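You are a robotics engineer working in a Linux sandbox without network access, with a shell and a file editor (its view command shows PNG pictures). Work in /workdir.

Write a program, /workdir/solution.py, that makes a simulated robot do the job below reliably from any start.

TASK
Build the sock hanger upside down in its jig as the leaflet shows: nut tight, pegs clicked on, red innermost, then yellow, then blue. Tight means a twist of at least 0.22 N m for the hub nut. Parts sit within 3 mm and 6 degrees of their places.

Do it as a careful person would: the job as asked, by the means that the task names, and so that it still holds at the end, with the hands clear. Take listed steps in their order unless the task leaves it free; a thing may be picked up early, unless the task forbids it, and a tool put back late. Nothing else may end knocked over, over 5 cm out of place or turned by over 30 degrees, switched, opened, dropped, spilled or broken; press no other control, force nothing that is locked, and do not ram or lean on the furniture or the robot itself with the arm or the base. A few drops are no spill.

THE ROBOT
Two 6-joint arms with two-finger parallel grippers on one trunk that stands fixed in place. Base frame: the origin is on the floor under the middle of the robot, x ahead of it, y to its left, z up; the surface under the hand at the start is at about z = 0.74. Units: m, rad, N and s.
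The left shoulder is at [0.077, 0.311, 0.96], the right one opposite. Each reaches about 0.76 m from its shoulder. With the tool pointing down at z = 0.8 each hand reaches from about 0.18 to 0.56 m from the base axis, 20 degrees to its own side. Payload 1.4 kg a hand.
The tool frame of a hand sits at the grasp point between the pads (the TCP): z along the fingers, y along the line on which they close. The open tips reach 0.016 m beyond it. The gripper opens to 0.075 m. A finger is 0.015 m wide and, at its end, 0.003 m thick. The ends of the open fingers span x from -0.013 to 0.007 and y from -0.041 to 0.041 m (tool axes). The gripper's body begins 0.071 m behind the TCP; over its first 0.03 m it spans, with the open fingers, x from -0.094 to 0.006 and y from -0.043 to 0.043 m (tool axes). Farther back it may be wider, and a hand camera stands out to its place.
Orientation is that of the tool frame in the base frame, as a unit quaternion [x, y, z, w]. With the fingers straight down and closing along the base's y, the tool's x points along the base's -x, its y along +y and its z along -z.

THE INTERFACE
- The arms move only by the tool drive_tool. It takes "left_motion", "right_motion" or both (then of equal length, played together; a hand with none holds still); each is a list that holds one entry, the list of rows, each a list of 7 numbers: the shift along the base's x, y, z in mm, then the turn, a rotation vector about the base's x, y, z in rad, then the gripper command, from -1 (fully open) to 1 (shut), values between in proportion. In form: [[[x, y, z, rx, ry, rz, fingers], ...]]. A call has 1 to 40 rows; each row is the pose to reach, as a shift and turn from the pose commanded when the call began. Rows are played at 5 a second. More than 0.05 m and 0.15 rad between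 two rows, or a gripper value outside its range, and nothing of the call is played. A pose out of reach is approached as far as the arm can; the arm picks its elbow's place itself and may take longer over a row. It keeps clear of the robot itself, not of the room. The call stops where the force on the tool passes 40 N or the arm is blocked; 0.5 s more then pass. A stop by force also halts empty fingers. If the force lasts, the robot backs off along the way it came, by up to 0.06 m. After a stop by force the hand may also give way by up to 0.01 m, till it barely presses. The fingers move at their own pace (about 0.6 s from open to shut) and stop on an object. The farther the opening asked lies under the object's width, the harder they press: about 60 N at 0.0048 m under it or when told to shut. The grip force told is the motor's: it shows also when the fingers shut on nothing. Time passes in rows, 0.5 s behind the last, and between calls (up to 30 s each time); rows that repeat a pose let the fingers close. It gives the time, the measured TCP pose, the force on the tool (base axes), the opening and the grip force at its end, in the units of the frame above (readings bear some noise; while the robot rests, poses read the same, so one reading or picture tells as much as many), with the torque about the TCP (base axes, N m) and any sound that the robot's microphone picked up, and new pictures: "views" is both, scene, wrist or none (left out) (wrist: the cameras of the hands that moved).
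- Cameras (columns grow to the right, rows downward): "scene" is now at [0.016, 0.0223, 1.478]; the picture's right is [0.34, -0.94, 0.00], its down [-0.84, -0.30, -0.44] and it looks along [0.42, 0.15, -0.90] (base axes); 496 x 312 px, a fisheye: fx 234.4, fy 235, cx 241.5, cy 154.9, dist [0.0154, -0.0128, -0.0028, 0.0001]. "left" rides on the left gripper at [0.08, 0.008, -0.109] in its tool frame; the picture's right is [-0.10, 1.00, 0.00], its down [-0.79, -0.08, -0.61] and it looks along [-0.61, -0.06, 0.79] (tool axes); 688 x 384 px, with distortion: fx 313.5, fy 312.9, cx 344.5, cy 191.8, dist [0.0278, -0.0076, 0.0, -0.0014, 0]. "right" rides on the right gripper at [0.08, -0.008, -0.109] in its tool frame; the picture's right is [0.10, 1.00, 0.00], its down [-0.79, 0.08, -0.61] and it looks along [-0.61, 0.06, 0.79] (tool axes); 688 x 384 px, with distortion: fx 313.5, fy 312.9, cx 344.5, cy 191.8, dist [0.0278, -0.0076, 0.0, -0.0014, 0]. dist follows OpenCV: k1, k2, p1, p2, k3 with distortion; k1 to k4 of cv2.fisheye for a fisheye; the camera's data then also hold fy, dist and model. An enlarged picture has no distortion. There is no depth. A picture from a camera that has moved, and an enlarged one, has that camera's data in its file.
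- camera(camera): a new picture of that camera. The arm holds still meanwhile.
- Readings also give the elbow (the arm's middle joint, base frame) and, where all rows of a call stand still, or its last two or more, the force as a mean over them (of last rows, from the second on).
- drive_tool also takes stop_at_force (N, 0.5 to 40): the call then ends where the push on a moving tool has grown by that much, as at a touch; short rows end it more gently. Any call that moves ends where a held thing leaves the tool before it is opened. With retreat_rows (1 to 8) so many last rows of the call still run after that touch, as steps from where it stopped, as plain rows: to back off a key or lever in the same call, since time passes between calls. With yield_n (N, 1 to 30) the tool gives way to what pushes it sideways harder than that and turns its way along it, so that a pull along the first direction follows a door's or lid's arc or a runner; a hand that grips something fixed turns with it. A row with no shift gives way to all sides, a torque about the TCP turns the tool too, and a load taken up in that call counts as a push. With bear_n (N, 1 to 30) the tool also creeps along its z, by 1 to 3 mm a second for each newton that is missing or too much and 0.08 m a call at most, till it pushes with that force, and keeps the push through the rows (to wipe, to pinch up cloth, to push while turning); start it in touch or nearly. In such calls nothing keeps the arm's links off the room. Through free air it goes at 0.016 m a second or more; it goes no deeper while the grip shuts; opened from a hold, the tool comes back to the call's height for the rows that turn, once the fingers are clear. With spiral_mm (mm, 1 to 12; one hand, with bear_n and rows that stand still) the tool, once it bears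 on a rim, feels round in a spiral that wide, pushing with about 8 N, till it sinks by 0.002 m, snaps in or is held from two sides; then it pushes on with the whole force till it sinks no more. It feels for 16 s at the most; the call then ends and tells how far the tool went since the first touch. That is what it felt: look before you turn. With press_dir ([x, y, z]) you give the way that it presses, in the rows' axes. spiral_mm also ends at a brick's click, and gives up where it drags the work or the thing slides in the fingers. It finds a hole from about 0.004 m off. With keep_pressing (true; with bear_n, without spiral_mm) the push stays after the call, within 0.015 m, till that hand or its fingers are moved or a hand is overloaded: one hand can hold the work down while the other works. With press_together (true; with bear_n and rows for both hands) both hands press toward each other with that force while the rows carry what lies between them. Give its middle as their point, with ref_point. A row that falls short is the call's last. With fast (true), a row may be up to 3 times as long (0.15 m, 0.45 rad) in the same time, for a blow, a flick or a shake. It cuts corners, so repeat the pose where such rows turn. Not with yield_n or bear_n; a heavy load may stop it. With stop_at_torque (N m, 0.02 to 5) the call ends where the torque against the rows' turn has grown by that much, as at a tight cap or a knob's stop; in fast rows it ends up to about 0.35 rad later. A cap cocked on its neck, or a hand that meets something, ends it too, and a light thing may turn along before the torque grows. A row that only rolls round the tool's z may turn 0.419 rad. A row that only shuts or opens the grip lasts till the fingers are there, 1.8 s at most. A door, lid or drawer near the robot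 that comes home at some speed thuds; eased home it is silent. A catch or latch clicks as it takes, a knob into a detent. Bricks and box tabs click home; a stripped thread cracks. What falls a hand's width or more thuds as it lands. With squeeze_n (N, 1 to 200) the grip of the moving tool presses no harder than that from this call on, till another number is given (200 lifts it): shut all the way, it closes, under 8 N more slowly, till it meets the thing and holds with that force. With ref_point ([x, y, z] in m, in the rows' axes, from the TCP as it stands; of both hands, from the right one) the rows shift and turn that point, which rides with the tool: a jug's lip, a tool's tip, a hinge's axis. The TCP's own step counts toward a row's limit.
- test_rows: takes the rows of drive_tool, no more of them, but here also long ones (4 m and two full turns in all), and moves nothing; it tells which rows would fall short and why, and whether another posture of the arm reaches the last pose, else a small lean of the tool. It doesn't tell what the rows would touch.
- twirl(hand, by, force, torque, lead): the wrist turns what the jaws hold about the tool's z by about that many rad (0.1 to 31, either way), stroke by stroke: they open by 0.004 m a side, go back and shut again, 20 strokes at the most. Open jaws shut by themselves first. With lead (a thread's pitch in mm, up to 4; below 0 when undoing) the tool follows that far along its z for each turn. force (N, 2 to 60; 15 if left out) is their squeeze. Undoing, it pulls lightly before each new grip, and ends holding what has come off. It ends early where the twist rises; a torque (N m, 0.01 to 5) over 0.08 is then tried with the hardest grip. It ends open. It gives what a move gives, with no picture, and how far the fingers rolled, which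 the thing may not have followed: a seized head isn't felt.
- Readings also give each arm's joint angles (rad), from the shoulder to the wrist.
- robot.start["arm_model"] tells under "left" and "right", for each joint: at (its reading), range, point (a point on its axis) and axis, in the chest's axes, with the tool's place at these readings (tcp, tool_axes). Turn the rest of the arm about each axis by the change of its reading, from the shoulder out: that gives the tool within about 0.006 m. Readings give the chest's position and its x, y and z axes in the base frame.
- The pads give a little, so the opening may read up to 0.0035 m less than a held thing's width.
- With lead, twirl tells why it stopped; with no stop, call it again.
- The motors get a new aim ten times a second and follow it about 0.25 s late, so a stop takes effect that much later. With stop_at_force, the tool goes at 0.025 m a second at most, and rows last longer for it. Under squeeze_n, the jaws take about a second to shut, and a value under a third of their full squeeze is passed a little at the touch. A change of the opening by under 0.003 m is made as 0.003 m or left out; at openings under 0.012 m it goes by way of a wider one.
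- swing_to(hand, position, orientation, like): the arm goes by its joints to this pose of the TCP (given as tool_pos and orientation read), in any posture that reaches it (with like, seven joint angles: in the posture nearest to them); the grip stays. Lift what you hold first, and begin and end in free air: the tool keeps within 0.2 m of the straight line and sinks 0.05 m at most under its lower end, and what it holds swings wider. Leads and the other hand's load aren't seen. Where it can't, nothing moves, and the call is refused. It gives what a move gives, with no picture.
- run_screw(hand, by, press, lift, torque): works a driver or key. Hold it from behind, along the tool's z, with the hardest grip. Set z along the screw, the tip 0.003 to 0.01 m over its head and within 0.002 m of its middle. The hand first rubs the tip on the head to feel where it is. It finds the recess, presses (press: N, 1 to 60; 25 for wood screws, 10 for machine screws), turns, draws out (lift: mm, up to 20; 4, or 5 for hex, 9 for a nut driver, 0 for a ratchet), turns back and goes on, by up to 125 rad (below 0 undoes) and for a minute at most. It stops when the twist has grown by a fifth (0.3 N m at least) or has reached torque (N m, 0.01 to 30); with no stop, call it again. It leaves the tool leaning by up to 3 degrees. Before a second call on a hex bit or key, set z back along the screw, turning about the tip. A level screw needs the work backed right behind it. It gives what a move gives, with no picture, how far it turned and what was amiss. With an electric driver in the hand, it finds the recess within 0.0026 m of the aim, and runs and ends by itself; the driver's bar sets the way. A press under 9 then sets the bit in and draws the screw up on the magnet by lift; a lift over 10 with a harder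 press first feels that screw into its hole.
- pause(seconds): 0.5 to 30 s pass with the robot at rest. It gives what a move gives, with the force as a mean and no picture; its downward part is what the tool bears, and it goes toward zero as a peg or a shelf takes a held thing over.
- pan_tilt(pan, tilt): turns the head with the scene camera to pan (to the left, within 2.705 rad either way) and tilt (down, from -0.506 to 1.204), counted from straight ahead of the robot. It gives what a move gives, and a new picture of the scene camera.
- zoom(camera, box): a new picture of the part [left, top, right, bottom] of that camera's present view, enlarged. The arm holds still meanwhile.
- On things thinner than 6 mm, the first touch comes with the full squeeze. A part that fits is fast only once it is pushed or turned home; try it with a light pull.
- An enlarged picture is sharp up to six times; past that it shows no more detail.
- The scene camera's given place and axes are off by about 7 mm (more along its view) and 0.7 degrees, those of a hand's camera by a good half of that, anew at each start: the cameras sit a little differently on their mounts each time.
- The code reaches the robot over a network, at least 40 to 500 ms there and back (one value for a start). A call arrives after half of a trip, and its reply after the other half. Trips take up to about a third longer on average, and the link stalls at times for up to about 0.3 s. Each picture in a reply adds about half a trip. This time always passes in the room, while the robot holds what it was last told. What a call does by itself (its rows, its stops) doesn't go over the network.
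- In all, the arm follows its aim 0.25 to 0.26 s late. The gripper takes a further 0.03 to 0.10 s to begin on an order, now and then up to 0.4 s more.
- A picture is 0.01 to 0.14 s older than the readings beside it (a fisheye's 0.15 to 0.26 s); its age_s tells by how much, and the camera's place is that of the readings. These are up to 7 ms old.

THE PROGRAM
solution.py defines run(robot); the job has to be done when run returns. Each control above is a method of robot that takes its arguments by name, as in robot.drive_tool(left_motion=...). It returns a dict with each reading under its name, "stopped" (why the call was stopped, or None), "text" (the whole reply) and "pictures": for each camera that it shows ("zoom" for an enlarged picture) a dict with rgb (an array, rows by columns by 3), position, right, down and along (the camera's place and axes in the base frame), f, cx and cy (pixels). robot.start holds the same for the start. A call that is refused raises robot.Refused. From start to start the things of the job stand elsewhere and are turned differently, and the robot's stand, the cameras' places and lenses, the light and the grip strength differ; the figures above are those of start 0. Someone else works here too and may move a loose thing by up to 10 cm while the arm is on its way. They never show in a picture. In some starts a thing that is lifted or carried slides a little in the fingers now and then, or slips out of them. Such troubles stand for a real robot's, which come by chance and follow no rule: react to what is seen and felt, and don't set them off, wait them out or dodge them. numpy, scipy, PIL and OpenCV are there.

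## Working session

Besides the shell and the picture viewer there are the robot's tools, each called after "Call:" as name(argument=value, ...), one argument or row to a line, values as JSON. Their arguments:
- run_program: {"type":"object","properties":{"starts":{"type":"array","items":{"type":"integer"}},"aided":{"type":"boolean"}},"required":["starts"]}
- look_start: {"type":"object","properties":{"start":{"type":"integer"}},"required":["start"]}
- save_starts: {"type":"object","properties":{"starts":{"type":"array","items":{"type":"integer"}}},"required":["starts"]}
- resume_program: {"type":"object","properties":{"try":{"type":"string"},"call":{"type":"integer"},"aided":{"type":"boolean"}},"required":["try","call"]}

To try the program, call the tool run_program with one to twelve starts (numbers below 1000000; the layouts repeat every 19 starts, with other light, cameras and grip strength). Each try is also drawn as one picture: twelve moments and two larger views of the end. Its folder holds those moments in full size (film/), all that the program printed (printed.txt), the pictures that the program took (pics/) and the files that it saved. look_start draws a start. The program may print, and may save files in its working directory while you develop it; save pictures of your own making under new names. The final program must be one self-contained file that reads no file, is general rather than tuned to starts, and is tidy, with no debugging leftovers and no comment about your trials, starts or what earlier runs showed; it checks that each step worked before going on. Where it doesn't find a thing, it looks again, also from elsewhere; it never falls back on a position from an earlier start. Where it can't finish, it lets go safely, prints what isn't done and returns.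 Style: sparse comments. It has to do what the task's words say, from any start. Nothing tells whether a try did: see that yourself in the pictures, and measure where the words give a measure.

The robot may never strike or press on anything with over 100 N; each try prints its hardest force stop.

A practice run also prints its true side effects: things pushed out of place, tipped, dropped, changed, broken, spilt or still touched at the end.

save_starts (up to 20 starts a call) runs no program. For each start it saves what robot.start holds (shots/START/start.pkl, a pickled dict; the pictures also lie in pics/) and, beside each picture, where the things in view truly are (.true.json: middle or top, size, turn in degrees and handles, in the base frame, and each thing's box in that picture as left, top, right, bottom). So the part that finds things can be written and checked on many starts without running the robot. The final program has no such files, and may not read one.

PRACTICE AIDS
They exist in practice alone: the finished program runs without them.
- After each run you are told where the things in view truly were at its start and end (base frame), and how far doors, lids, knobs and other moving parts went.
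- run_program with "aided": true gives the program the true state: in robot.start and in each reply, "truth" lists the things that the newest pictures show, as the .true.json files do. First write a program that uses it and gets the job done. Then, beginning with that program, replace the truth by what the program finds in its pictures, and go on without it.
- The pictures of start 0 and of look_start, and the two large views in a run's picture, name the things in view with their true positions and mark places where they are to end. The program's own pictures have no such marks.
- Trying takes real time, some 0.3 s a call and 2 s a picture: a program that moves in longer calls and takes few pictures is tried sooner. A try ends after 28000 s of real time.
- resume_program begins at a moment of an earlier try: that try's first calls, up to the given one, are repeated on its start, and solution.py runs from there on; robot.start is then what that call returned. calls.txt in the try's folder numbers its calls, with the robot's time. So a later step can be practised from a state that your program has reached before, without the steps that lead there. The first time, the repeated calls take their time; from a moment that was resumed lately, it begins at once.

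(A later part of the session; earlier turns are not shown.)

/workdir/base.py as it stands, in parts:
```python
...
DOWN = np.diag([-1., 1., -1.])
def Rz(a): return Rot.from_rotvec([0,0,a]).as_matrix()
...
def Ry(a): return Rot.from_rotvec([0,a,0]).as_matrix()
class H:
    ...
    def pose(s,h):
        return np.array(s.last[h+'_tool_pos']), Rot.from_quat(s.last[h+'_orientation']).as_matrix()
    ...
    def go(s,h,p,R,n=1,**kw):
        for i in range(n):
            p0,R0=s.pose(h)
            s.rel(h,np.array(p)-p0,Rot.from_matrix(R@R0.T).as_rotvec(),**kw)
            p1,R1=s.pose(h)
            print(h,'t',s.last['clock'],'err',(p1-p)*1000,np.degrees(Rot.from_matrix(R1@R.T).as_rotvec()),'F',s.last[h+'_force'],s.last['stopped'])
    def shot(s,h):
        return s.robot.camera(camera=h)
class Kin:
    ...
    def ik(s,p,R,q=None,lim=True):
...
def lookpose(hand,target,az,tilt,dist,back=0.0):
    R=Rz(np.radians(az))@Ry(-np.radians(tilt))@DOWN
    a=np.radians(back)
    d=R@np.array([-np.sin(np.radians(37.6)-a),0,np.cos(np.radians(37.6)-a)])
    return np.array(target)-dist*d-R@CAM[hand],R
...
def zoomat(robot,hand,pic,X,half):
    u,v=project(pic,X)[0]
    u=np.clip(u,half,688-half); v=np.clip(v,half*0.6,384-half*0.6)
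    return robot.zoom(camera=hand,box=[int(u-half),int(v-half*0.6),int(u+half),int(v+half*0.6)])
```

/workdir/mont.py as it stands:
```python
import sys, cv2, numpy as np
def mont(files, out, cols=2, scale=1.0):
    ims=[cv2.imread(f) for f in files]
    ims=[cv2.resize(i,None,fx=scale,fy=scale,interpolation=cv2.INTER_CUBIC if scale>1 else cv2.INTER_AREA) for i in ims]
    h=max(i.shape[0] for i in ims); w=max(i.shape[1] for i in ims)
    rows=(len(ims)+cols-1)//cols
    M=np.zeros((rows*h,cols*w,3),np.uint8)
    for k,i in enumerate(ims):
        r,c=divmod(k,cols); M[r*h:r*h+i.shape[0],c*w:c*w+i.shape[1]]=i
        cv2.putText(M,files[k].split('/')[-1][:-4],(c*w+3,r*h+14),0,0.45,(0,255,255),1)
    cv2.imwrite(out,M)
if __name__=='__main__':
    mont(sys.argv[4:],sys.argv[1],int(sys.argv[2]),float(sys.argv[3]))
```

```bash
cd /workdir; ls runs/005_start0/pics/*.png; head -c 1200 runs/005_start0/printed.txt; python3 mont.py v/a.png 2 1 runs/005_start0/pics/00[1-4]_*.png
```

```text
runs/005_start0/pics/000_left.png
runs/005_start0/pics/000_right.png
runs/005_start0/pics/000_scene.png
runs/005_start0/pics/003_left.png
runs/005_start0/pics/005_zoom.png
runs/005_start0/pics/008_left.png
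runs/005_start0/pics/009_zoom.png
view left [0.334, 0.129, 0.75] [0.3286 0.1229 0.8984] [0.5755 0.3963 1.6743 1.071  1.5707 0.0522] 1.881186877568327e-08
left t 3.4 err [-4.7798  4.4083  0.3385] [ 0.2591  0.5239 -0.2689] F [-5.7, 5.6, -0.9] None
left t 4.7 err [1.4202 0.0083 0.4385] [-0.081   0.1404  0.0929] F [-5.0, 4.2, -0.1] None
{'position': array([0.2643, 0.1684, 1.0083]), 'right': array([ 0.5819,  0.8132, -0.0015]), 'down': array([ 0.6433, -0.4592,  0.6126]), 'along': array([ 0.4975, -0.3575, -0.7903]), 'f': 1258.4, 'cx': 301.6, 'cy': 666.1, 'age_s': 0.119, 'rgb': (382, 688, 3)}
view left [0.334, 0.129, 0.75] [0.3258 0.1292 0.8984] [ 0.664   0.3289  1.7677  1.045   1.5707 -0.732 ] 4.389805232302395e-08
left t 8.4 err [ 4.3632 -1.2258 -4.2615] [0.2806 0.5127 1.2841] F [6.6, -4.1, 0.6] None
left t 9.8 err [ 0.1632 -1.4258  0.4385] [-0.1473 -0.1755  0.1395] F [7.2, -4.0, 1.1] None
{'position': array([0.3185, 0.2077, 1.0082]), 'right': array([0.9972, 0.0758, 0.003 ]), 'down': array([ 0.0578, -0.7858,  0.6158]), 'along': array([ 0.049 , -0.6138, -0.7879]), 'f': 1258.4, 'cx': 301.6, 'cy': 669.9, 'age_s': 0.114, 'rgb': (382, 688, 3)}
view left [0.45, -0.02, 0.8] [ 0.449  -0.0291  0.9293] [0.6945 1.0861 0.4349 1.3811
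```

View /workdir/v/a.png

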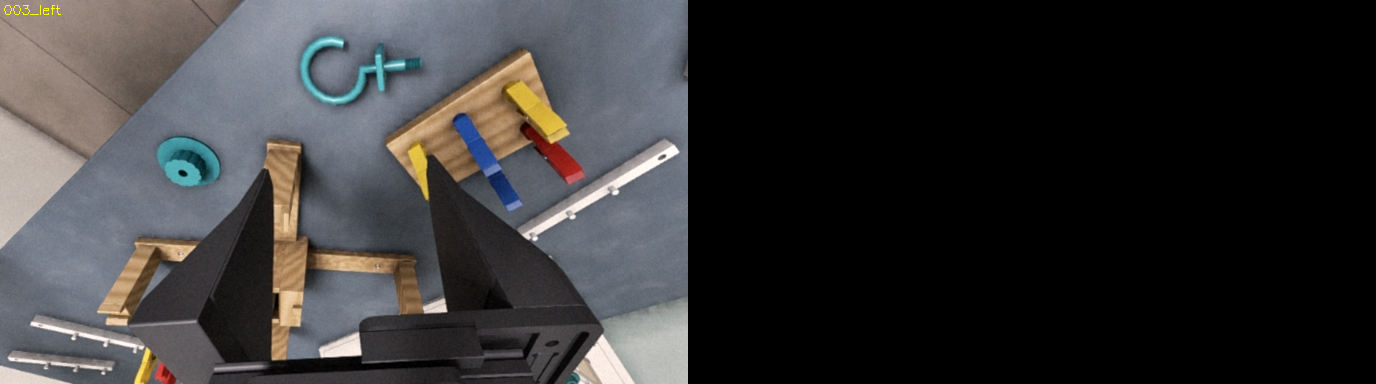

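```bash
cd /workdir; cat base.py > solution.py; cat >> solution.py <<'EOF'
def run(robot):
    h=H(robot)
    K={a:Kin(robot.start,a) for a in ('left','right')}
    def view(hand,t,az,tilt,dist,half,back=15,extra=()):
        for dt in range(0,40,3):
            p,R=lookpose(hand,t,az,tilt+dt,dist,back)
            q,e=K[hand].ik(p,R)
            if e<1e-3 and q[3]<1.5 and q[2]>0.2: break
        print('view',hand,t,dt,p,q,e)
        if e>1e-3 or p[2]<0.862: print('skip'); return
        p0,R0=h.pose(hand)
        h.go(hand,p,R,n=1)
        pic=h.shot(hand)['pictures'][hand]
        zoomat(robot,hand,pic,t,half)
        for t2,h2 in extra: zoomat(robot,hand,pic,t2,h2)
    J=[.46,-.035,.80]
    view('left',[.423,.373,.75],0,0,.25,130)
    view('left',[.423,.373,.75],-70,0,.25,130)
    view('left',[.44,.19,.79],-20,10,.25,110)
    view('left',[.44,.19,.79],-85,15,.25,110)
    view('left',[.334,.129,.75],-25,0,.24,90)
    view('left',[.334,.129,.75],-100,10,.26,90)
    view('left',[.318,-.06,.75],-60,10,.26,70)
    view('left',J,-40,0,.25,110)
    view('left',J,-90,0,.25,110)
    view('left',J,-120,0,.25,110)
    view('left',J,-35,0,.36,110,extra=[([.58,.1,.8],58),([.34,.09,.8],58),([.58,-.16,.8],58),([.34,-.15,.8],58)])
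    h.go('left',[.3,.4,.95],DOWN)
    view('right',[.534,-.196,.75],0,0,.27,60)
    view('right',[.534,-.196,.75],60,0,.27,60)
    view('right',J,40,0,.25,110)
    view('right',J,0,0,.25,110)
    view('right',J,100,0,.25,110)
    view('right',J,35,0,.36,110,extra=[([.58,.1,.8],58),([.34,.09,.8],58),([.58,-.16,.8],58),([.34,-.15,.8],58)])
    p,R=np.array([.55,-.08,1.0]),Rz(.3)@Ry(-np.radians(45))@DOWN
    h.go('right',p,R)
    h.shot('right')
EOF
```

```text
(no output)
```

Call:
run_program(
  starts=[0],
)

```text
start 0: the program ran to its end; ended at 67 s after 59 calls; force stops 0; side effects: none; picture: runs/006_start0/film.png
truly, at the start (base frame, m): hanger hook middle [0.334, 0.129, 0.751], turned -25.0 degrees; hanger hub middle [0.534, -0.196, 0.747], turned -2.0 degrees; hanger arm middle [0.597, 0.262, 0.75], turned -72.0 degrees; hanger arm middle [0.449, -0.465, 0.75], turned 19.0 degrees; hanger arm middle [0.423, 0.373, 0.75], turned -12.0 degrees; hanger arm middle [0.475, -0.607, 0.75], turned 34.0 degrees; hub nut middle [0.318, -0.06, 0.75], turned 170.0 degrees; hanger peg middle [0.463, 0.227, 0.791], turned 4.0 degrees; hanger peg middle [0.56, -0.331, 0.791], turned -5.0 degrees; hanger peg middle [0.519, -0.284, 0.791], turned -5.0 degrees; hanger peg middle [0.469, 0.139, 0.791], turned 4.0 degrees; hanger peg middle [0.512, -0.371, 0.791], turned -5.0 degrees; hanger peg middle [0.421, 0.18, 0.791], turned 4.0 degrees; hanger peg middle [0.557, -0.375, 0.791], turned -5.0 degrees; hanger peg middle [0.424, 0.136, 0.791], turned 4.0 degrees; hanger peg middle [0.564, -0.287, 0.791], turned -5.0 degrees
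truly, at the end (base frame, m): hanger hook middle [0.334, 0.129, 0.751], turned -25.0 degrees; hanger hub middle [0.534, -0.196, 0.747], turned -2.0 degrees; hanger arm middle [0.597, 0.262, 0.75], turned -72.0 degrees; hanger arm middle [0.449, -0.465, 0.75], turned 19.0 degrees; hanger arm middle [0.423, 0.373, 0.75], turned -12.0 degrees; hanger arm middle [0.475, -0.607, 0.75], turned 34.0 degrees; hub nut middle [0.318, -0.06, 0.75], turned 170.0 degrees; hanger peg middle [0.463, 0.227, 0.791], turned 4.0 degrees; hanger peg middle [0.56, -0.331, 0.791], turned -5.0 degrees; hanger peg middle [0.519, -0.284, 0.791], turned -5.0 degrees; hanger peg middle [0.469, 0.139, 0.791], turned 4.0 degrees; hanger peg middle [0.512, -0.371, 0.791], turned -5.0 degrees; hanger peg middle [0.421, 0.18, 0.791], turned 4.0 degrees; hanger peg middle [0.557, -0.375, 0.791], turned -5.0 degrees; hanger peg middle [0.424, 0.136, 0.791], turned 4.0 degrees; hanger peg middle [0.564, -0.287, 0.791], turned -5.0 degrees
8, -0.06, 0.75] 0 [ 0.2899 -0.0273  0.8756] [ 0.9613  0.5496  1.5225  0.8956  1.5559 -0.0844] 3.02517189033979e-07
left t 24.1 err [-1.0877  1.2081  4.3146] [-1.3062 -0.974  -1.2573] F [-3.3, 5.9, -1.0] None
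view left [0.46, -0.035, 0.8] 9 [ 0.4281 -0.0187  0.9178] [0.7127 1.0807 0.4166 1.4873 1.5731 0.0146] 3.7671538343429744e-07
left t 26.9 err [ 0.7003 -3.4242  5.6115] [-0.5051 -0.7178 -0.2846] F [-5.5, 5.4, -1.0] None
view left [0.46, -0.035, 0.8] 12 [0.452  0.006  0.9158] [ 0.6568  0.9796  0.6159  1.417   1.4054 -0.903 ] 7.623172917555206e-07
left t 30.3 err [ -3.       3.2532 -21.4989] [3.4013 0.7804 1.2219] F [12.6, -10.1, 1.9] None
view left [0.46, -0.035, 0.8] 39 [0.4976 0.0462 0.8845] [ 0.387   1.4351  0.0349  1.5359  0.8976 -1.7408] 0.054426992653491546
skip
view left [0.46, -0.035, 0.8] 12 [0.3706 0.0178 1.0063] [0.7346 0.6135 0.8962 1.424  1.5965 0.1213] 8.245066910132505e-07
left t 33.8 err [ 5.2787 -1.3174  1.1561] [ 0.1894 -0.9775 -0.8091] F [3.0, -0.8, -1.2] None
left t 39.6 err [-5.1 -1.  16. ] [ 0.8021 -1.375   0.9167] F [-0.3, -1.6, 2.5] None
view right [0.534, -0.196, 0.75] 3 [ 0.5029 -0.188   0.8888] [0.2303 0.9584 0.7756 1.3566 1.5828 0.2296] 3.851367399974901e-06
right t 43.5 err [ 0.1682 -1.      4.469 ] [ 0.6786 -0.6693  0.3618] F [-11.8, -2.2, -2.0] None
view right [0.534, -0.196, 0.75] 0 [ 0.5152 -0.2126  0.8903] [ 0.2575  1.0072  0.6862  1.4481  1.5708 -0.7901] 1.2921027949931712e-07
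right t 47.1 err [ 5.2081 -0.0235  2.6332] [ 0.1494 -1.6342 -1.4342] F [4.8, 0.7, 3.3] None
view right [0.46, -0.035, 0.8] 6 [ 0.4329 -0.0473  0.9195] [ 0.6013  0.8514  0.8438  1.3422  1.5607 -0.0967] 1.3677782771575593e-06
right t 50.3 err [ -7.7587  -3.369  -19.6551] [-2.4024  3.0169  1.8441] F [8.0, 6.3, -0.2] None
view right [0.46, -0.035, 0.8] 6 [ 0.4313 -0.027   0.9195] [0.6017 0.9007 0.7539 1.4004 1.63   0.5987] 5.904361068718074e-06
right t 53.4 err [2.3176 4.8    7.0449] [ 0.807  -1.3385 -0.0725] F [-0.2, 0.2, -0.7] None
view right [0.46, -0.035, 0.8] 3 [ 0.456  -0.0585  0.9208] [ 0.6165  0.9031  0.7496  1.4664  1.5235 -1.1287] 5.233667599548238e-06
right t 58.2 err [ 3.5841 -2.3251 -6.4944] [-0.3467  0.3174 -1.5535] F [13.1, 8.9, 2.5] None
view right [0.46, -0.035, 0.8] 9 [ 0.3796 -0.0815  1.0115] [ 0.6001  0.5134  1.0337  1.4374  1.5691 -0.011 ] 2.2112396426940873e-06
right t 62.0 err [2.1163 4.6419 6.4216] [ 0.5541 -1.2084  1.4859] F [8.7, 4.4, 4.9] None
right t 66.1 err [-8.6  0.7  2.7] [-0.405   1.0984  0.5147] F [6.0, 4.9, 3.3] None
```

```bash
cd /workdir; ls runs/006_start0/pics/*zoom.png | wc -l; python3 mont.py v/a.png 2 1 $(ls runs/006_start0/pics/*zoom.png | head -8)
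```

```text
24
```

View /workdir/v/a.png

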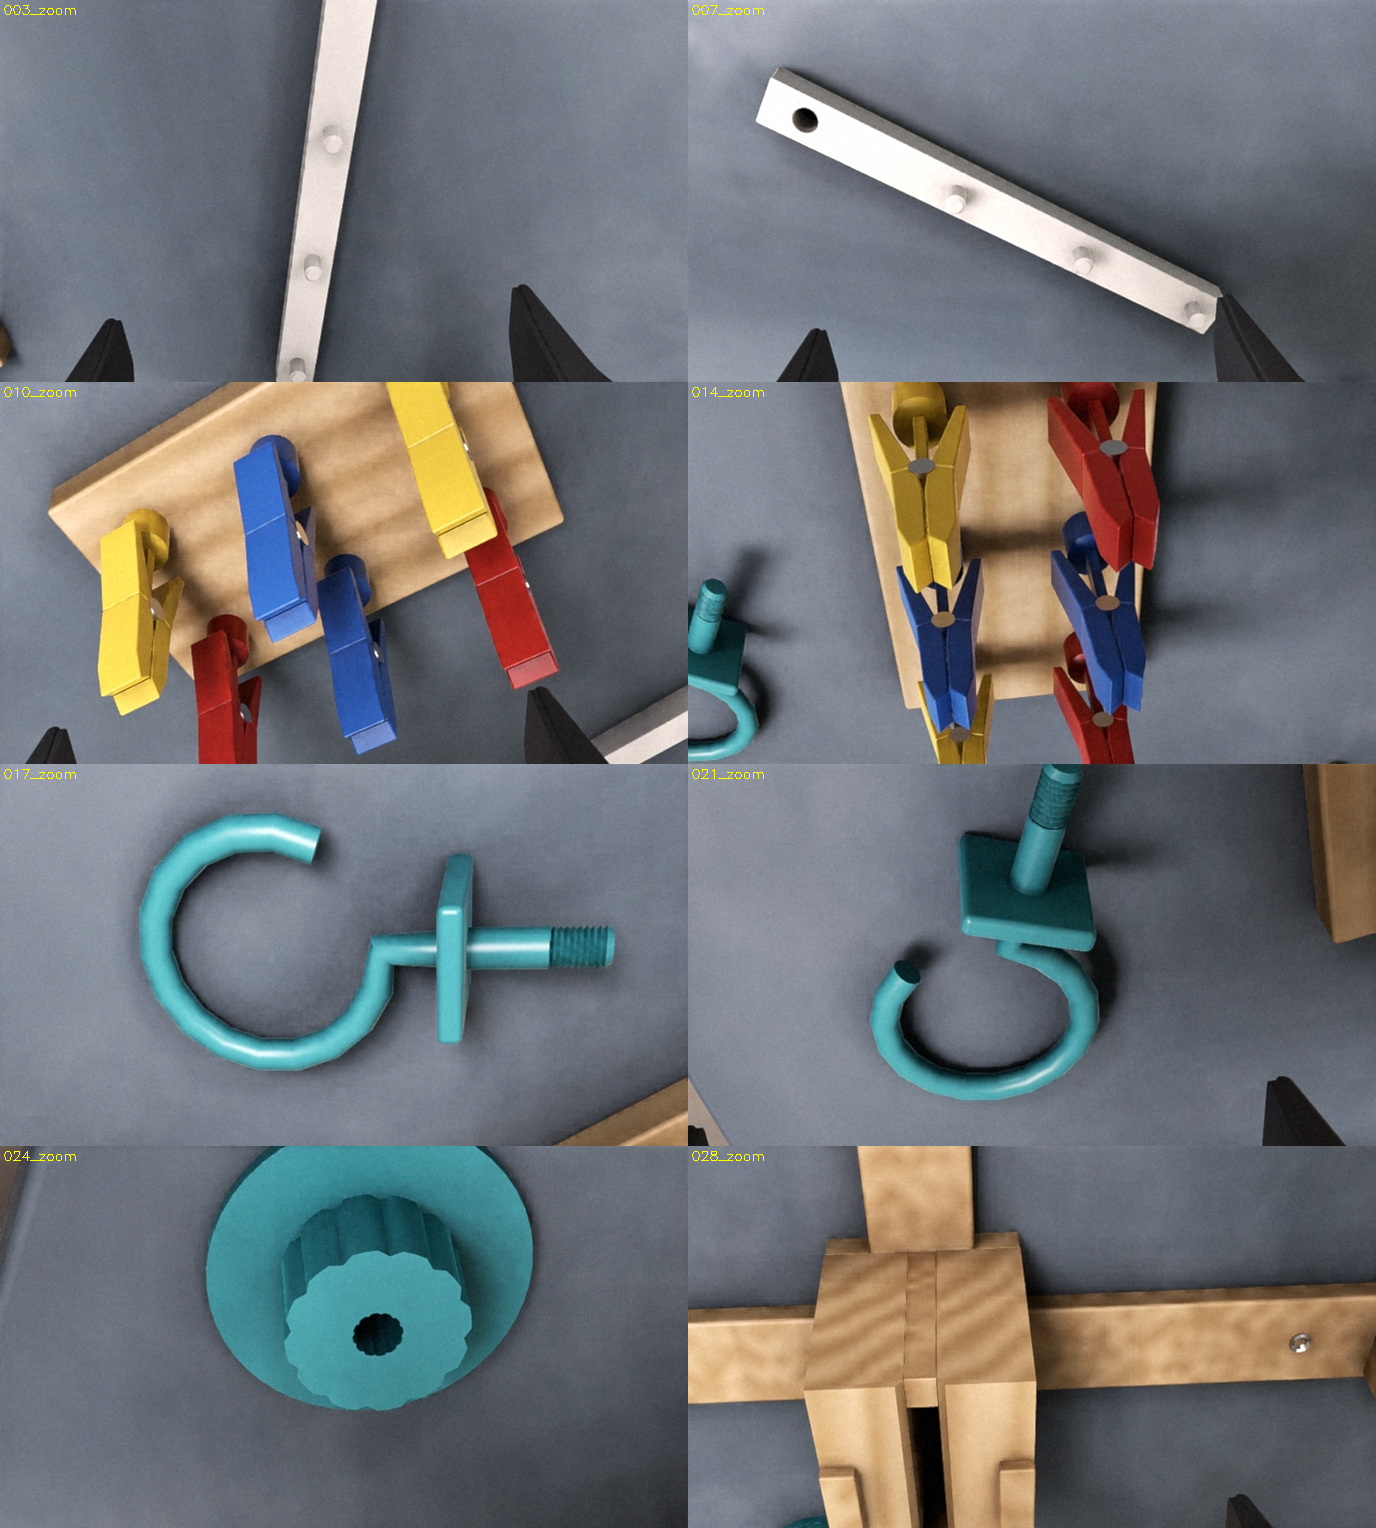

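```bash
cd /workdir; ls runs/006_start0/pics/*zoom.png | tail -16 | xargs -n1 basename | tr '\n' ' '; python3 mont.py v/a.png 2 1 $(ls runs/006_start0/pics/*zoom.png | sed -n '9p;10p;15p;16p;17p;19p;20p;22p')
```

```text
031_zoom.png 035_zoom.png 036_zoom.png 037_zoom.png 038_zoom.png 039_zoom.png 044_zoom.png 048_zoom.png 051_zoom.png 055_zoom.png 058_zoom.png 062_zoom.png 063_zoom.png 064_zoom.png 065_zoom.png 066_zoom.png 
```

View /workdir/v/a.png

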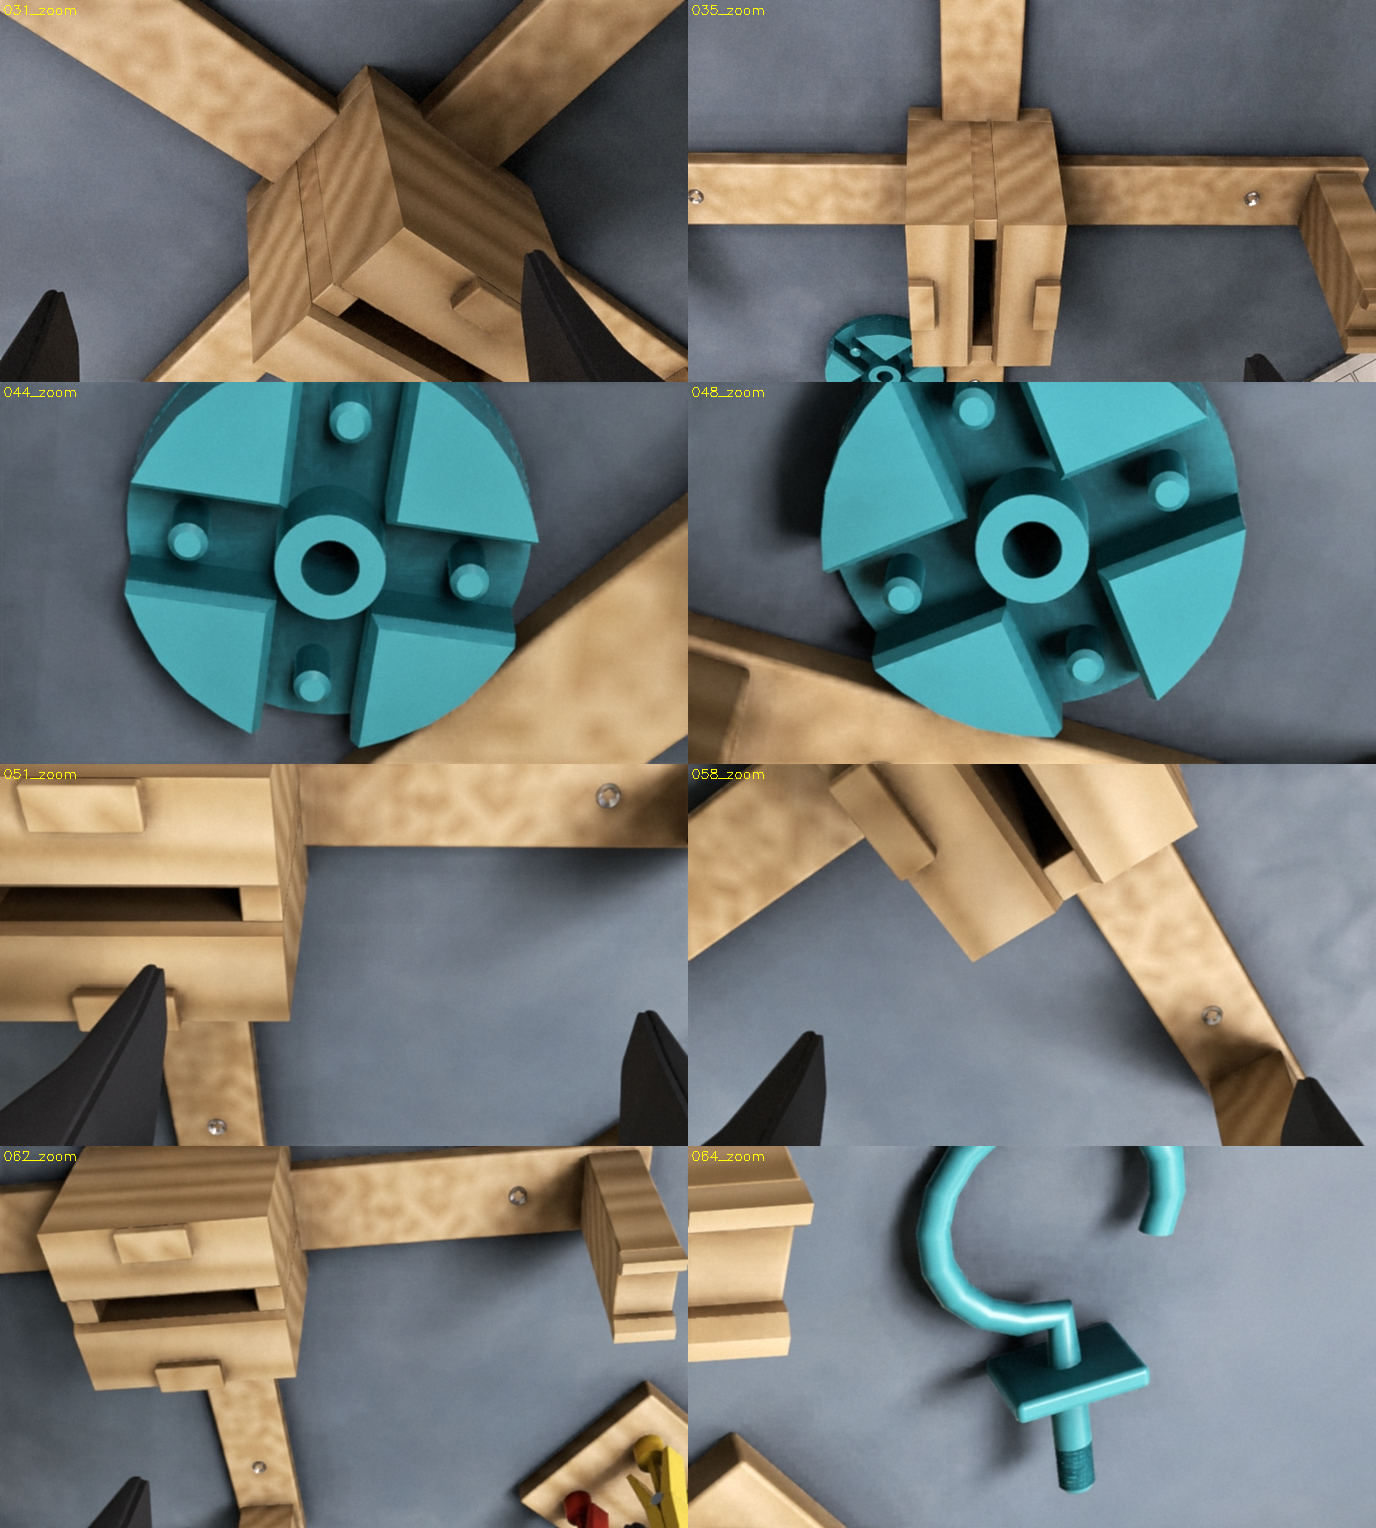

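```bash
mkdir -p /workdir/src; cd /workdir; cat > src/a_geom.py <<'EOF'
import cv2
import numpy as np
from scipy.spatial import ConvexHull
from scipy.spatial.transform import Rotation

MM = 1e-3
DEG = np.pi / 180
UP = np.array([0., 0., 1.])


# ---------------------------------------------------------------- poses

def unit(v):
    v = np.asarray(v, float)
    return v / np.maximum(np.linalg.norm(v, axis=-1, keepdims=True), 1e-12)


def pose(p=(0, 0, 0), R=None):
    T = np.eye(4)
    T[:3, 3] = p
    if R is not None:
        T[:3, :3] = R
    return T


def shift(x=0., y=0., z=0.):
    return pose((x, y, z))


def turn(x=0., y=0., z=0.):
    return pose(R=cv2.Rodrigues(np.array([x, y, z], float))[0])


def flat(x, y, z, yaw):
    return shift(x, y, z) @ turn(z=yaw)


def inv(T):
    return pose(-T[:3, :3].T @ T[:3, 3], T[:3, :3].T)


def apply(T, X):
    return np.asarray(X, float) @ T[:3, :3].T + T[:3, 3]


def rotvec(R):
    return Rotation.from_matrix(R[:3, :3]).as_rotvec()


def twist(v):
    return shift(*v[:3]) @ turn(*v[3:])


def untwist(T):
    return np.r_[T[:3, 3], rotvec(T)]


def yaw_of(T):
    return np.arctan2(T[1, 0], T[0, 0])


def lean_of(T):
    return np.arccos(np.clip(T[2, 2], -1, 1))


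def wrap(a, period=2 * np.pi):
    return (a + period / 2) % period - period / 2


# ---------------------------------------------------------------- shapes (in mm)

def box(x0, x1, y0, y1, z0, z1):
    return np.array([[x, y, z] for x in (x0, x1) for y in (y0, y1) for z in (z0, z1)], float)


def prism(profile, axis, a, b):
    return np.array([np.insert(np.array(p, float), axis, c) for p in profile for c in (a, b)])


def circle(r, z, x=0., y=0., n=24):
    a = np.arange(n) * 2 * np.pi / n
    return np.c_[x + r * np.cos(a), y + r * np.sin(a), np.full(n, z)]


def lathe(profile, x=0., y=0., n=24):
    return np.vstack([circle(r, z, x, y, n) for r, z in profile])


def spun(points, quarter):
    return apply(turn(z=quarter * np.pi / 2), points)


def hull_edges(points):
    hull = ConvexHull(points)
    planes = hull.equations
    edges = []
    for i, (face, others) in enumerate(zip(hull.simplices, hull.neighbors)):
        for k, j in enumerate(others):
            if j > i and planes[i, :3] @ planes[j, :3] < 0.9995:
                edges.append((*np.delete(face, k), i, j))
    keep = np.unique(np.round(planes / [1, 1, 1, 100], 4), axis=0, return_index=True)[1]
    return planes[keep], [(a, b, planes[i, :3], planes[j, :3]) for a, b, i, j in edges]


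class Model:
    """A union of convex solids, with points along its edges; rims are the outlines of holes."""

    def __init__(self, solids, rims=(), step=2.5):
        planes, edges, base = [], [], 0
        for points in solids:
            p, e = hull_edges(points)
            planes.append(p)
            edges += [(a + base, b + base, m, n, m @ n < 0.85) for a, b, m, n in e]
            base += len(points)
        for points, normal in rims:
            k = len(points)
            edges += [(base + i, base + (i + 1) % k, normal, normal, True) for i in range(k)]
            base += k
        self.solids = [s * MM for s in solids]
        self.corners = np.vstack(list(solids) + [r[0] for r in rims]) * MM
        self.planes = np.vstack(planes) * [1, 1, 1, MM]
        self.first = np.cumsum([0] + [len(p) for p in planes[:-1]])
        a, b, m, n, sharp = (np.array(c) for c in zip(*edges))
        span = self.corners[b] - self.corners[a]
        length = np.linalg.norm(span, axis=1)
        count = np.maximum(1, np.round(length / (step * MM)).astype(int))
        e = np.repeat(np.arange(len(a)), count)
        t = (np.concatenate([np.arange(c) for c in count]) + 0.5) / count[e]
        X = self.corners[a[e]] + t[:, None] * span[e]
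        is_rim = np.all(m[e] == n[e], axis=1)
        keep = is_rim | self.creased(X, unit(span[e]), m[e])
        e, t = e[keep], t[keep]
        self.ends = a[e], b[e], t
        self.X, self.tangent = X[keep], unit(span[e])
        self.m, self.n, self.sharp = m[e], n[e], sharp[e]
        self.length = (length / count)[e]
        self.centre = (self.corners.min(0) + self.corners.max(0)) / 2
        self.radius = np.linalg.norm(self.corners - self.centre, axis=1).max()

    def distance(self, X):
        d = X @ self.planes[:, :3].T + self.planes[:, 3]
        return np.maximum.reduceat(d, self.first, axis=1).min(1)

    def creased(self, X, tangent, normal):
        """False for edges that lie buried, or in the joint between two flush solids."""
        side = np.cross(tangent, normal)
        angles = (np.arange(36) + 0.5) * np.pi / 18
        inside = sum((self.distance(X + 0.25 * MM * (np.cos(a) * normal + np.sin(a) * side)) < 0) * 1
                     for a in angles)
        return (inside != 18) & (inside < 34)

    def hides(self, eye, X, grow=-0.15 * MM):
        """Whether the body lies between the eye and the points (all in its own frame)."""
        d0 = (self.planes[:, :3] @ eye + self.planes[:, 3] - grow).astype(np.float32)
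        slope = (X - eye).astype(np.float32) @ self.planes[:, :3].T.astype(np.float32)
        slope[slope == 0] = 1e-12
        t = -d0 / slope
        enter = np.maximum.reduceat(np.where(slope < 0, t, -np.inf), self.first, axis=1)
        leave = np.minimum.reduceat(np.where(slope > 0, t, np.inf), self.first, axis=1)
        return ((enter < leave) & (enter < 1) & (leave > 0)).any(1)

    def outline(self, eye):
        """Indices of the edge points that may show from the eye."""
        a = np.einsum('ij,ij->i', eye - self.X, self.m) > 0
        b = np.einsum('ij,ij->i', eye - self.X, self.n) > 0
        return np.flatnonzero((a != b) | (a & b & self.sharp))


# ---------------------------------------------------------------- pictures

class Picture:
    def __init__(self, data):
        self.rgb = np.ascontiguousarray(data['rgb'])
        self.h, self.w = self.rgb.shape[:2]
        axes = np.array([data['right'], data['down'], data['along']], float).T
        self.told = pose(data['position'], Rotation.from_matrix(axes).as_matrix())
        self.f = np.array([data['f'], data.get('fy', data['f'])], float)
        self.c = np.array([data['cx'], data['cy']], float)
        self.dist = np.array(data['dist'], float) if 'dist' in data else None
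        self.fisheye = data.get('model') == 'fisheye'
        self.tone = cv2.GaussianBlur(np.log(self.rgb.astype(np.float32) + 25), (0, 0), 0.8)

    def project(self, X):
        X = np.atleast_2d(X)
        p = X[:, :2] / np.maximum(X[:, 2:], 1e-3)
        if self.dist is not None:
            k, r2 = self.dist, (p ** 2).sum(1, keepdims=True)
            if self.fisheye:
                r = np.sqrt(r2) + 1e-9
                t = np.arctan(r)
                p = p / r * t * (1 + k[0] * t**2 + k[1] * t**4 + k[2] * t**6 + k[3] * t**8)
            else:
                r2 = np.minimum(r2, 3)
                xy = 2 * p[:, :1] * p[:, 1:]
                p = p * (1 + k[0] * r2 + k[1] * r2**2) + xy * k[[2, 3]] + (r2 + 2 * p**2) * k[[3, 2]]
        return p * self.f + self.c

    def rays(self, uv):
        uv = np.array(uv, float).reshape(-1, 1, 2)
        K = np.array([[self.f[0], 0, self.c[0]], [0, self.f[1], self.c[1]], [0, 0, 1]])
        if self.fisheye:
            p = cv2.fisheye.undistortPoints(uv, K, self.dist)
        else:
            p = cv2.undistortPoints(uv, K, self.dist)
        return np.c_[p.reshape(-1, 2), np.ones(len(uv))]

    def holds(self, uv, margin=0):
        return ((uv >= margin) & (uv <= [self.w - 1 - margin, self.h - 1 - margin])).all(-1)

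    def sample(self, image, uv):
        uv = uv.astype(np.float32)
        return cv2.remap(image, uv[..., 0], uv[..., 1], cv2.INTER_LINEAR, borderMode=cv2.BORDER_REPLICATE)

    def contrast(self, uv, normal, reach):
        """The colour step across each edge point, at whole pixels from -reach to reach along its normal."""
        s = np.arange(-reach - 1, reach + 2)[None, :, None]
        along = normal[:, None, ::-1] * [-1, 1]
        line = uv[:, None] + s * normal[:, None]
        tone = sum(self.sample(self.tone, line + k * along) for k in (-3, -1.5, 0, 1.5, 3)) / 5
        step = (tone[:, 2:] - tone[:, :-2]) / 2
        grey = step.mean(2, keepdims=True)
        return np.sqrt(grey[..., 0] ** 2 + 2 * ((step - grey) ** 2).sum(2))

    def nearest_edges(self, uv, normal, reach):
        g = self.contrast(uv, normal, reach)
        s = np.arange(-reach + 1, reach)
        mid = g[:, 1:-1]
        peak = (mid >= g[:, :-2]) & (mid > g[:, 2:])
        merit = peak * mid / (mid + 0.05) * np.exp(-(s / (0.75 * reach)) ** 2)
        k, i = merit.argmax(1), np.arange(len(g))
        a, b, c = g[i, k], g[i, k + 1], g[i, k + 2]
        offset = s[k] + np.clip(0.5 * (a - c) / np.minimum(a - 2 * b + c, -1e-9), -0.5, 0.5)
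        return offset, peak[i, k] * b ** 2 / (b ** 2 + 0.02 ** 2)
EOF
cat > dev.py <<'EOF'
import json,glob,pickle,sys,time
exec(open('/workdir/src/a_geom.py').read())
np.set_printoptions(precision=4, suppress=True, linewidth=170)
def load(f):
    d=json.load(open(f[:-4]+'.json')); d['rgb']=cv2.imread(f)[:,:,::-1]; p=Picture(d); p.name=f.split('/')[-1][:-4]; return p
def visible(pic,model,T,others=()):
    eye=inv(T)[:3,3]; i=model.outline(eye)
    Xc=apply(T,model.X[i]); uv=pic.project(Xc)
    ok=pic.holds(uv,3)&(Xc[:,2]>.02); i=i[ok]
    if len(i): i=i[~model.hides(eye,model.X[i])]
    for m,To in others:
        if len(i): i=i[~m.hides(inv(To)[:3,3],apply(inv(To)@T,model.X[i]))]
    return i
def draw(pic,items,scale=1,col=(0,0,255)):
    im=cv2.resize(pic.rgb[:,:,::-1],None,fx=scale,fy=scale,interpolation=cv2.INTER_CUBIC).copy()
    for k,(m,T) in enumerate(items):
        i=visible(pic,m,T,[x for j,x in enumerate(items) if j!=k])
        if not len(i): continue
        d=m.tangent[i]*m.length[i,None]*.3
        a=(pic.project(apply(T,m.X[i]-d))+.5)*scale-.5; b=(pic.project(apply(T,m.X[i]+d))+.5)*scale-.5
        for p,q in zip(a,b): cv2.line(im,tuple((p*16).astype(int)),tuple((q*16).astype(int)),col,1,cv2.LINE_AA,4)
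    cv2.putText(im,getattr(pic,'name',''),(3,14),0,.45,(0,255,255),1)
    return im
def tile(ims,out,cols=2):
    h=max(i.shape[0] for i in ims); w=max(i.shape[1] for i in ims); rows=(len(ims)+cols-1)//cols
    M=np.zeros((rows*h,cols*w,3),np.uint8)
    for k,i in enumerate(ims):
        r,c=divmod(k,cols); M[r*h:r*h+i.shape[0],c*w:c*w+i.shape[1]]=i
    cv2.imwrite(out,M)
def shapefit(build,P,free,groups,reaches=(12,8,6,4,3,3,3),prior=3.0,mask=None,step=2.5,verbose=True):
    """groups: list of [T_model_in_cam,[pics]]"""
    P=dict(P); P0=dict(P)
    for reach in reaches:
        M=Model(*build(P),step=step)
        dC=[]
        for k in free:
            s,r=build({**P,k:P[k]+.01}); dC.append((np.vstack(list(s)+[x[0] for x in r])*MM-M.corners)/.01)
        n=len(free); N=n+6*len(groups); Js=[];rs=[];ws=[];gs=[]
        for g,(T,pics) in enumerate(groups):
            for pic in pics:
                i=visible(pic,M,T)
                if len(i)<5: continue
                X=M.X[i]; uv=pic.project(apply(T,X))
                tn=pic.project(apply(T,X+1e-4*M.tangent[i]))-uv; fs=np.linalg.norm(tn,axis=1)/1e-4
                nr=unit(tn)[:,::-1]*[-1,1]
                rr=max(3,int(reach*min(1,pic.f[0]/700)**.5))
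                off,w=pic.nearest_edges(uv,nr,rr)
                w=w*np.minimum(1,fs*M.length[i]/6)
                if mask is not None: w=w*mask(pic,uv)
                G=np.stack([((pic.project(apply(T,X+1e-5*e))-uv)*nr).sum(1)/1e-5 for e in np.eye(3)],1)
                J=np.zeros((len(i),N)); a,b,t=[x[i] for x in M.ends]
                for k in range(n): J[:,k]=(G*(dC[k][a]*(1-t[:,None])+dC[k][b]*t[:,None])).sum(1)
                J[:,n+6*g:n+6*g+3]=G; J[:,n+6*g+3:n+6*g+6]=np.cross(X,G)
                Js.append(J);rs.append(off);ws.append(w);gs.append(np.full(len(i),g))
        J=np.vstack(Js);r=np.concatenate(rs);w=np.concatenate(ws);gs=np.concatenate(gs)
        lam=np.r_[np.full(n,1/prior**2),np.tile([1/.01**2]*3+[1/.1**2]*3,len(groups))]*4
        x0=np.r_[[P0[k]-P[k] for k in free],np.zeros(N-n)]; x=np.zeros(N)
        for it in range(6):
            e=r-J@x; W=w/(1+(e/(reach/4 if it<3 else reach/6))**2)
            A=(J.T*W)@J+np.diag(lam); x=np.linalg.solve(A,(J.T*W)@r+lam*x0)
        for k,v in zip(free,x): P[k]+=v
        for g in range(len(groups)): groups[g][0]=groups[g][0]@twist(x[n+6*g:n+6*g+6])
    e=r-J@x; sd=np.sqrt(np.diag(np.linalg.inv(A)))
    if verbose:
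        print(' '.join(f'{k}={P[k]:.2f}({sd[j]:.2f})' for j,k in enumerate(free)))
        print('fit',[round(float((w*(np.abs(e)<1))[gs==g].sum()/w[gs==g].sum()),2) for g in range(len(groups))],'med',np.median(np.abs(e[w>.5])))
    return P
def align(pic,M,T,score,span=60):
    """2-D shift of the filled silhouette against a score image; returns the turned pose"""
    S=np.zeros((pic.h,pic.w),np.uint8)
    for s in M.solids:
        X=apply(T,s)
        if X[:,2].min()>.02: cv2.fillConvexPoly(S,cv2.convexHull(pic.project(X).astype(np.int32)),1)
    r=cv2.matchTemplate(cv2.copyMakeBorder(score.astype(np.float32),span,span,span,span,0),S.astype(np.float32),cv2.TM_CCORR)
    d=np.array(cv2.minMaxLoc(r)[3])-span
    c=np.argwhere(S)[:,::-1].mean(0); a,b=unit(pic.rays([c,c+d]))
    return turn(*np.cross(a,b))@T
def notdark(pic,uv):
    d=cv2.dilate(cv2.morphologyEx((cv2.blur(pic.rgb,(3,3)).max(2)<72).astype(np.uint8)&(np.ptp(cv2.blur(pic.rgb,(3,3)),axis=2)<14),cv2.MORPH_OPEN,np.ones((7,7),np.uint8)),np.ones((9,9),np.uint8))
    return 1-d[uv[:,1].astype(int),uv[:,0].astype(int)]
EOF
cat > fitjig.py <<'EOF'
from dev import *
def jig(P):
    g=type('P',(),P); S=[]
    S.append(box(-g.L,g.L,-g.W,g.W,0,g.t)); S.append(box(-g.W,g.W,-g.L,g.L,0,g.t))
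    S.append(box(-g.bx,g.bx,-g.by,g.by,0,g.t))
    for q in (0,2):
        S.append(spun(prism([(g.s,g.t),(g.by,g.t),(g.by,g.H),(g.s+g.c,g.H),(g.s,g.H-g.cz)],0,-g.bx,g.bx),q))
        S.append(spun(box(g.e,g.bx,-g.s,g.s,g.t,g.eH),q))
        S.append(spun(box(-g.px,g.px,g.p0,g.p1,g.H,g.pH),q))
    for q in range(4):
        S.append(spun(box(g.r0,g.r1,-g.w,g.w,g.t,g.h),q))
        for sg in (1,-1):
            S.append(spun(prism([(sg*g.i,g.h),(sg*g.o,g.h),(sg*g.o,g.rh),(sg*(g.i+g.rc),g.rh),(sg*g.i,g.rh-g.rz)],0,g.r0,g.r1),q))
    return S,[]
if __name__=='__main__':
    D='runs/006_start0/pics/'
    p=load('runs/003_start0/pics/007_zoom.png')
    def hit(u,v,z):
        d=p.told[:3,:3]@p.rays([[(u-744)/1.5,v/1.5]])[0]; return p.told[:3,3]+d*(z-p.told[2,3])/d[2]
    for n,u,v,z in [('screwFL',1033,324,.75),('FR',1263,314,.75),('NL',1045,543,.75),('NR',1308,528,.75),('end',1011,615,.74),('end',1359,597,.74),('end',1383,567,.745),('blockbot',1162,485,.74)]: print(n,hit(u,v,z))
    for z in (.80,.81,.82): print(z,[hit(u,v,z)[:2].round(3) for u,v in [(1097,374),(1173,310),(1239,350),(1165,421)]])
    for z in (.82,.83,.84): print(z,[hit(u,v,z)[:2].round(3) for u,v in [(996,232),(1306,218),(1005,515),(1385,495)]])
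EOF
python3 fitjig.py
```

```text
screwFL [0.5736 0.0272 0.75  ]
FR [ 0.5833 -0.1544  0.75  ]
NL [0.3908 0.0154 0.75  ]
NR [ 0.4018 -0.1653  0.75  ]
end [0.3448 0.0375 0.74  ]
end [ 0.3572 -0.1949  0.74  ]
end [ 0.376  -0.2133  0.745 ]
blockbot [ 0.4397 -0.0675  0.74  ]
0.8 [array([ 0.494, -0.021]), array([ 0.55 , -0.078]), array([ 0.515, -0.123]), array([ 0.456, -0.067])]
0.81 [array([ 0.488, -0.02 ]), array([ 0.543, -0.077]), array([ 0.508, -0.121]), array([ 0.45 , -0.066])]
0.82 [array([ 0.481, -0.02 ]), array([ 0.536, -0.076]), array([ 0.501, -0.12 ]), array([ 0.444, -0.065])]
0.82 [array([0.609, 0.054]), array([ 0.623, -0.183]), array([0.376, 0.039]), array([ 0.39 , -0.202])]
0.83 [array([0.601, 0.054]), array([ 0.614, -0.18 ]), array([0.371, 0.039]), array([ 0.385, -0.199])]
0.84 [array([0.592, 0.053]), array([ 0.606, -0.178]), array([0.366, 0.038]), array([ 0.38 , -0.196])]
```

```bash
cd /workdir; cat > fitjig2.py <<'EOF'
from fitjig import *
D='runs/006_start0/pics/'
P=dict(L=178,W=14,t=8,bx=39,by=28,s=4.5,H=72,c=2.5,cz=4,e=30,eH=68,px=12,p0=19,p1=28,pH=77,r0=153,r1=173,w=12,h=85,i=8,o=13,rh=92,rc=2,rz=3)
fs=sorted(glob.glob(D+'*.png')); groups=[]
for f in fs:
    n=int(f.split('/')[-1][:3])
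    if 'zoom' not in f and (26<=n<=35 or 50<=n<=62): groups.append([None,[load(f)]])
    elif 'zoom' in f and (26<=n<=39 or 50<=n<=66): groups[-1][1].append(load(f))
groups.append([None,[load('runs/003_start0/pics/007_zoom.png')]])
TJ=flat(.487,-.069,.74,-42*DEG)
M=Model(*jig(P))
def wood(p):
    t=p.tone; return np.clip((t[...,0]-t[...,2]-.1)/.15,-1,1)*notdarkimg(p)
def notdarkimg(p): return p.rgb.max(2)>60
for g in groups:
    p=g[1][0]; g[0]=align(p,M,inv(p.told)@TJ,wood(p))
shapefit(jig,P,[],groups,reaches=(16,12,8,8),mask=notdark)
P=shapefit(jig,P,list(P),groups,reaches=(12,12,8,8,6,6,4,4,3,3),mask=notdark)
pickle.dump((P,[g[0] for g in groups]),open('jigfit.pkl','wb'))
M=Model(*jig(P))
for g in groups:
    T=g[1][0].told@g[0]; print(g[1][0].name,T[:3,3],(rotvec(T)/DEG).round(2))
tile([draw(g[1][k],[(M,g[0])]) for g,k in ((groups[0],1),(groups[2],1),(groups[2],0),(groups[6],1),(groups[3],1),(groups[6],0))],'v/a.png')
EOF
time python3 fitjig2.py
```

```text
fit [0.41, 0.48, 0.33, 0.4, 0.42, 0.36, 0.34, 0.46] med 1.5400373468173094
L=179.75(0.53) W=16.39(0.05) t=0.04(0.04) bx=38.94(0.12) by=30.88(0.09) s=4.31(0.02) H=70.78(0.21) c=2.26(0.03) cz=3.22(0.06) e=29.55(0.12) eH=67.31(0.22) px=12.16(0.05) p0=20.72(0.07) p1=30.84(0.09) pH=75.09(0.23) r0=154.21(0.45) r1=174.38(0.51) w=14.16(0.05) h=79.56(0.24) i=8.34(0.06) o=14.50(0.05) rh=88.29(0.26) rc=2.34(0.06) rz=4.21(0.15)
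fit [0.86, 0.89, 0.88, 0.89, 0.83, 0.91, 0.84, 0.9] med 0.22938886272003575
027_left [ 0.4684 -0.0879  0.7376] [ -0.04   2.91 -44.55]
030_left [ 0.4774 -0.0867  0.7402] [ -0.51   3.01 -43.26]
034_left [ 0.4825 -0.0813  0.7323] [  0.13   2.69 -43.41]
050_right [ 0.4835 -0.0879  0.7471] [ -1.11  -0.8  -43.45]
054_right [ 0.484  -0.0885  0.745 ] [ -0.93  -0.79 -43.5 ]
057_right [ 0.4835 -0.0885  0.7462] [ -1.2   -1.11 -43.21]
061_right [ 0.4867 -0.0929  0.7418] [ -1.08  -0.66 -43.59]
007_zoom [ 0.4861 -0.0688  0.751 ] [  0.74  -0.03 -41.33]
real	0m18.536s
user	0m29.866s
sys	0m0.611s
```

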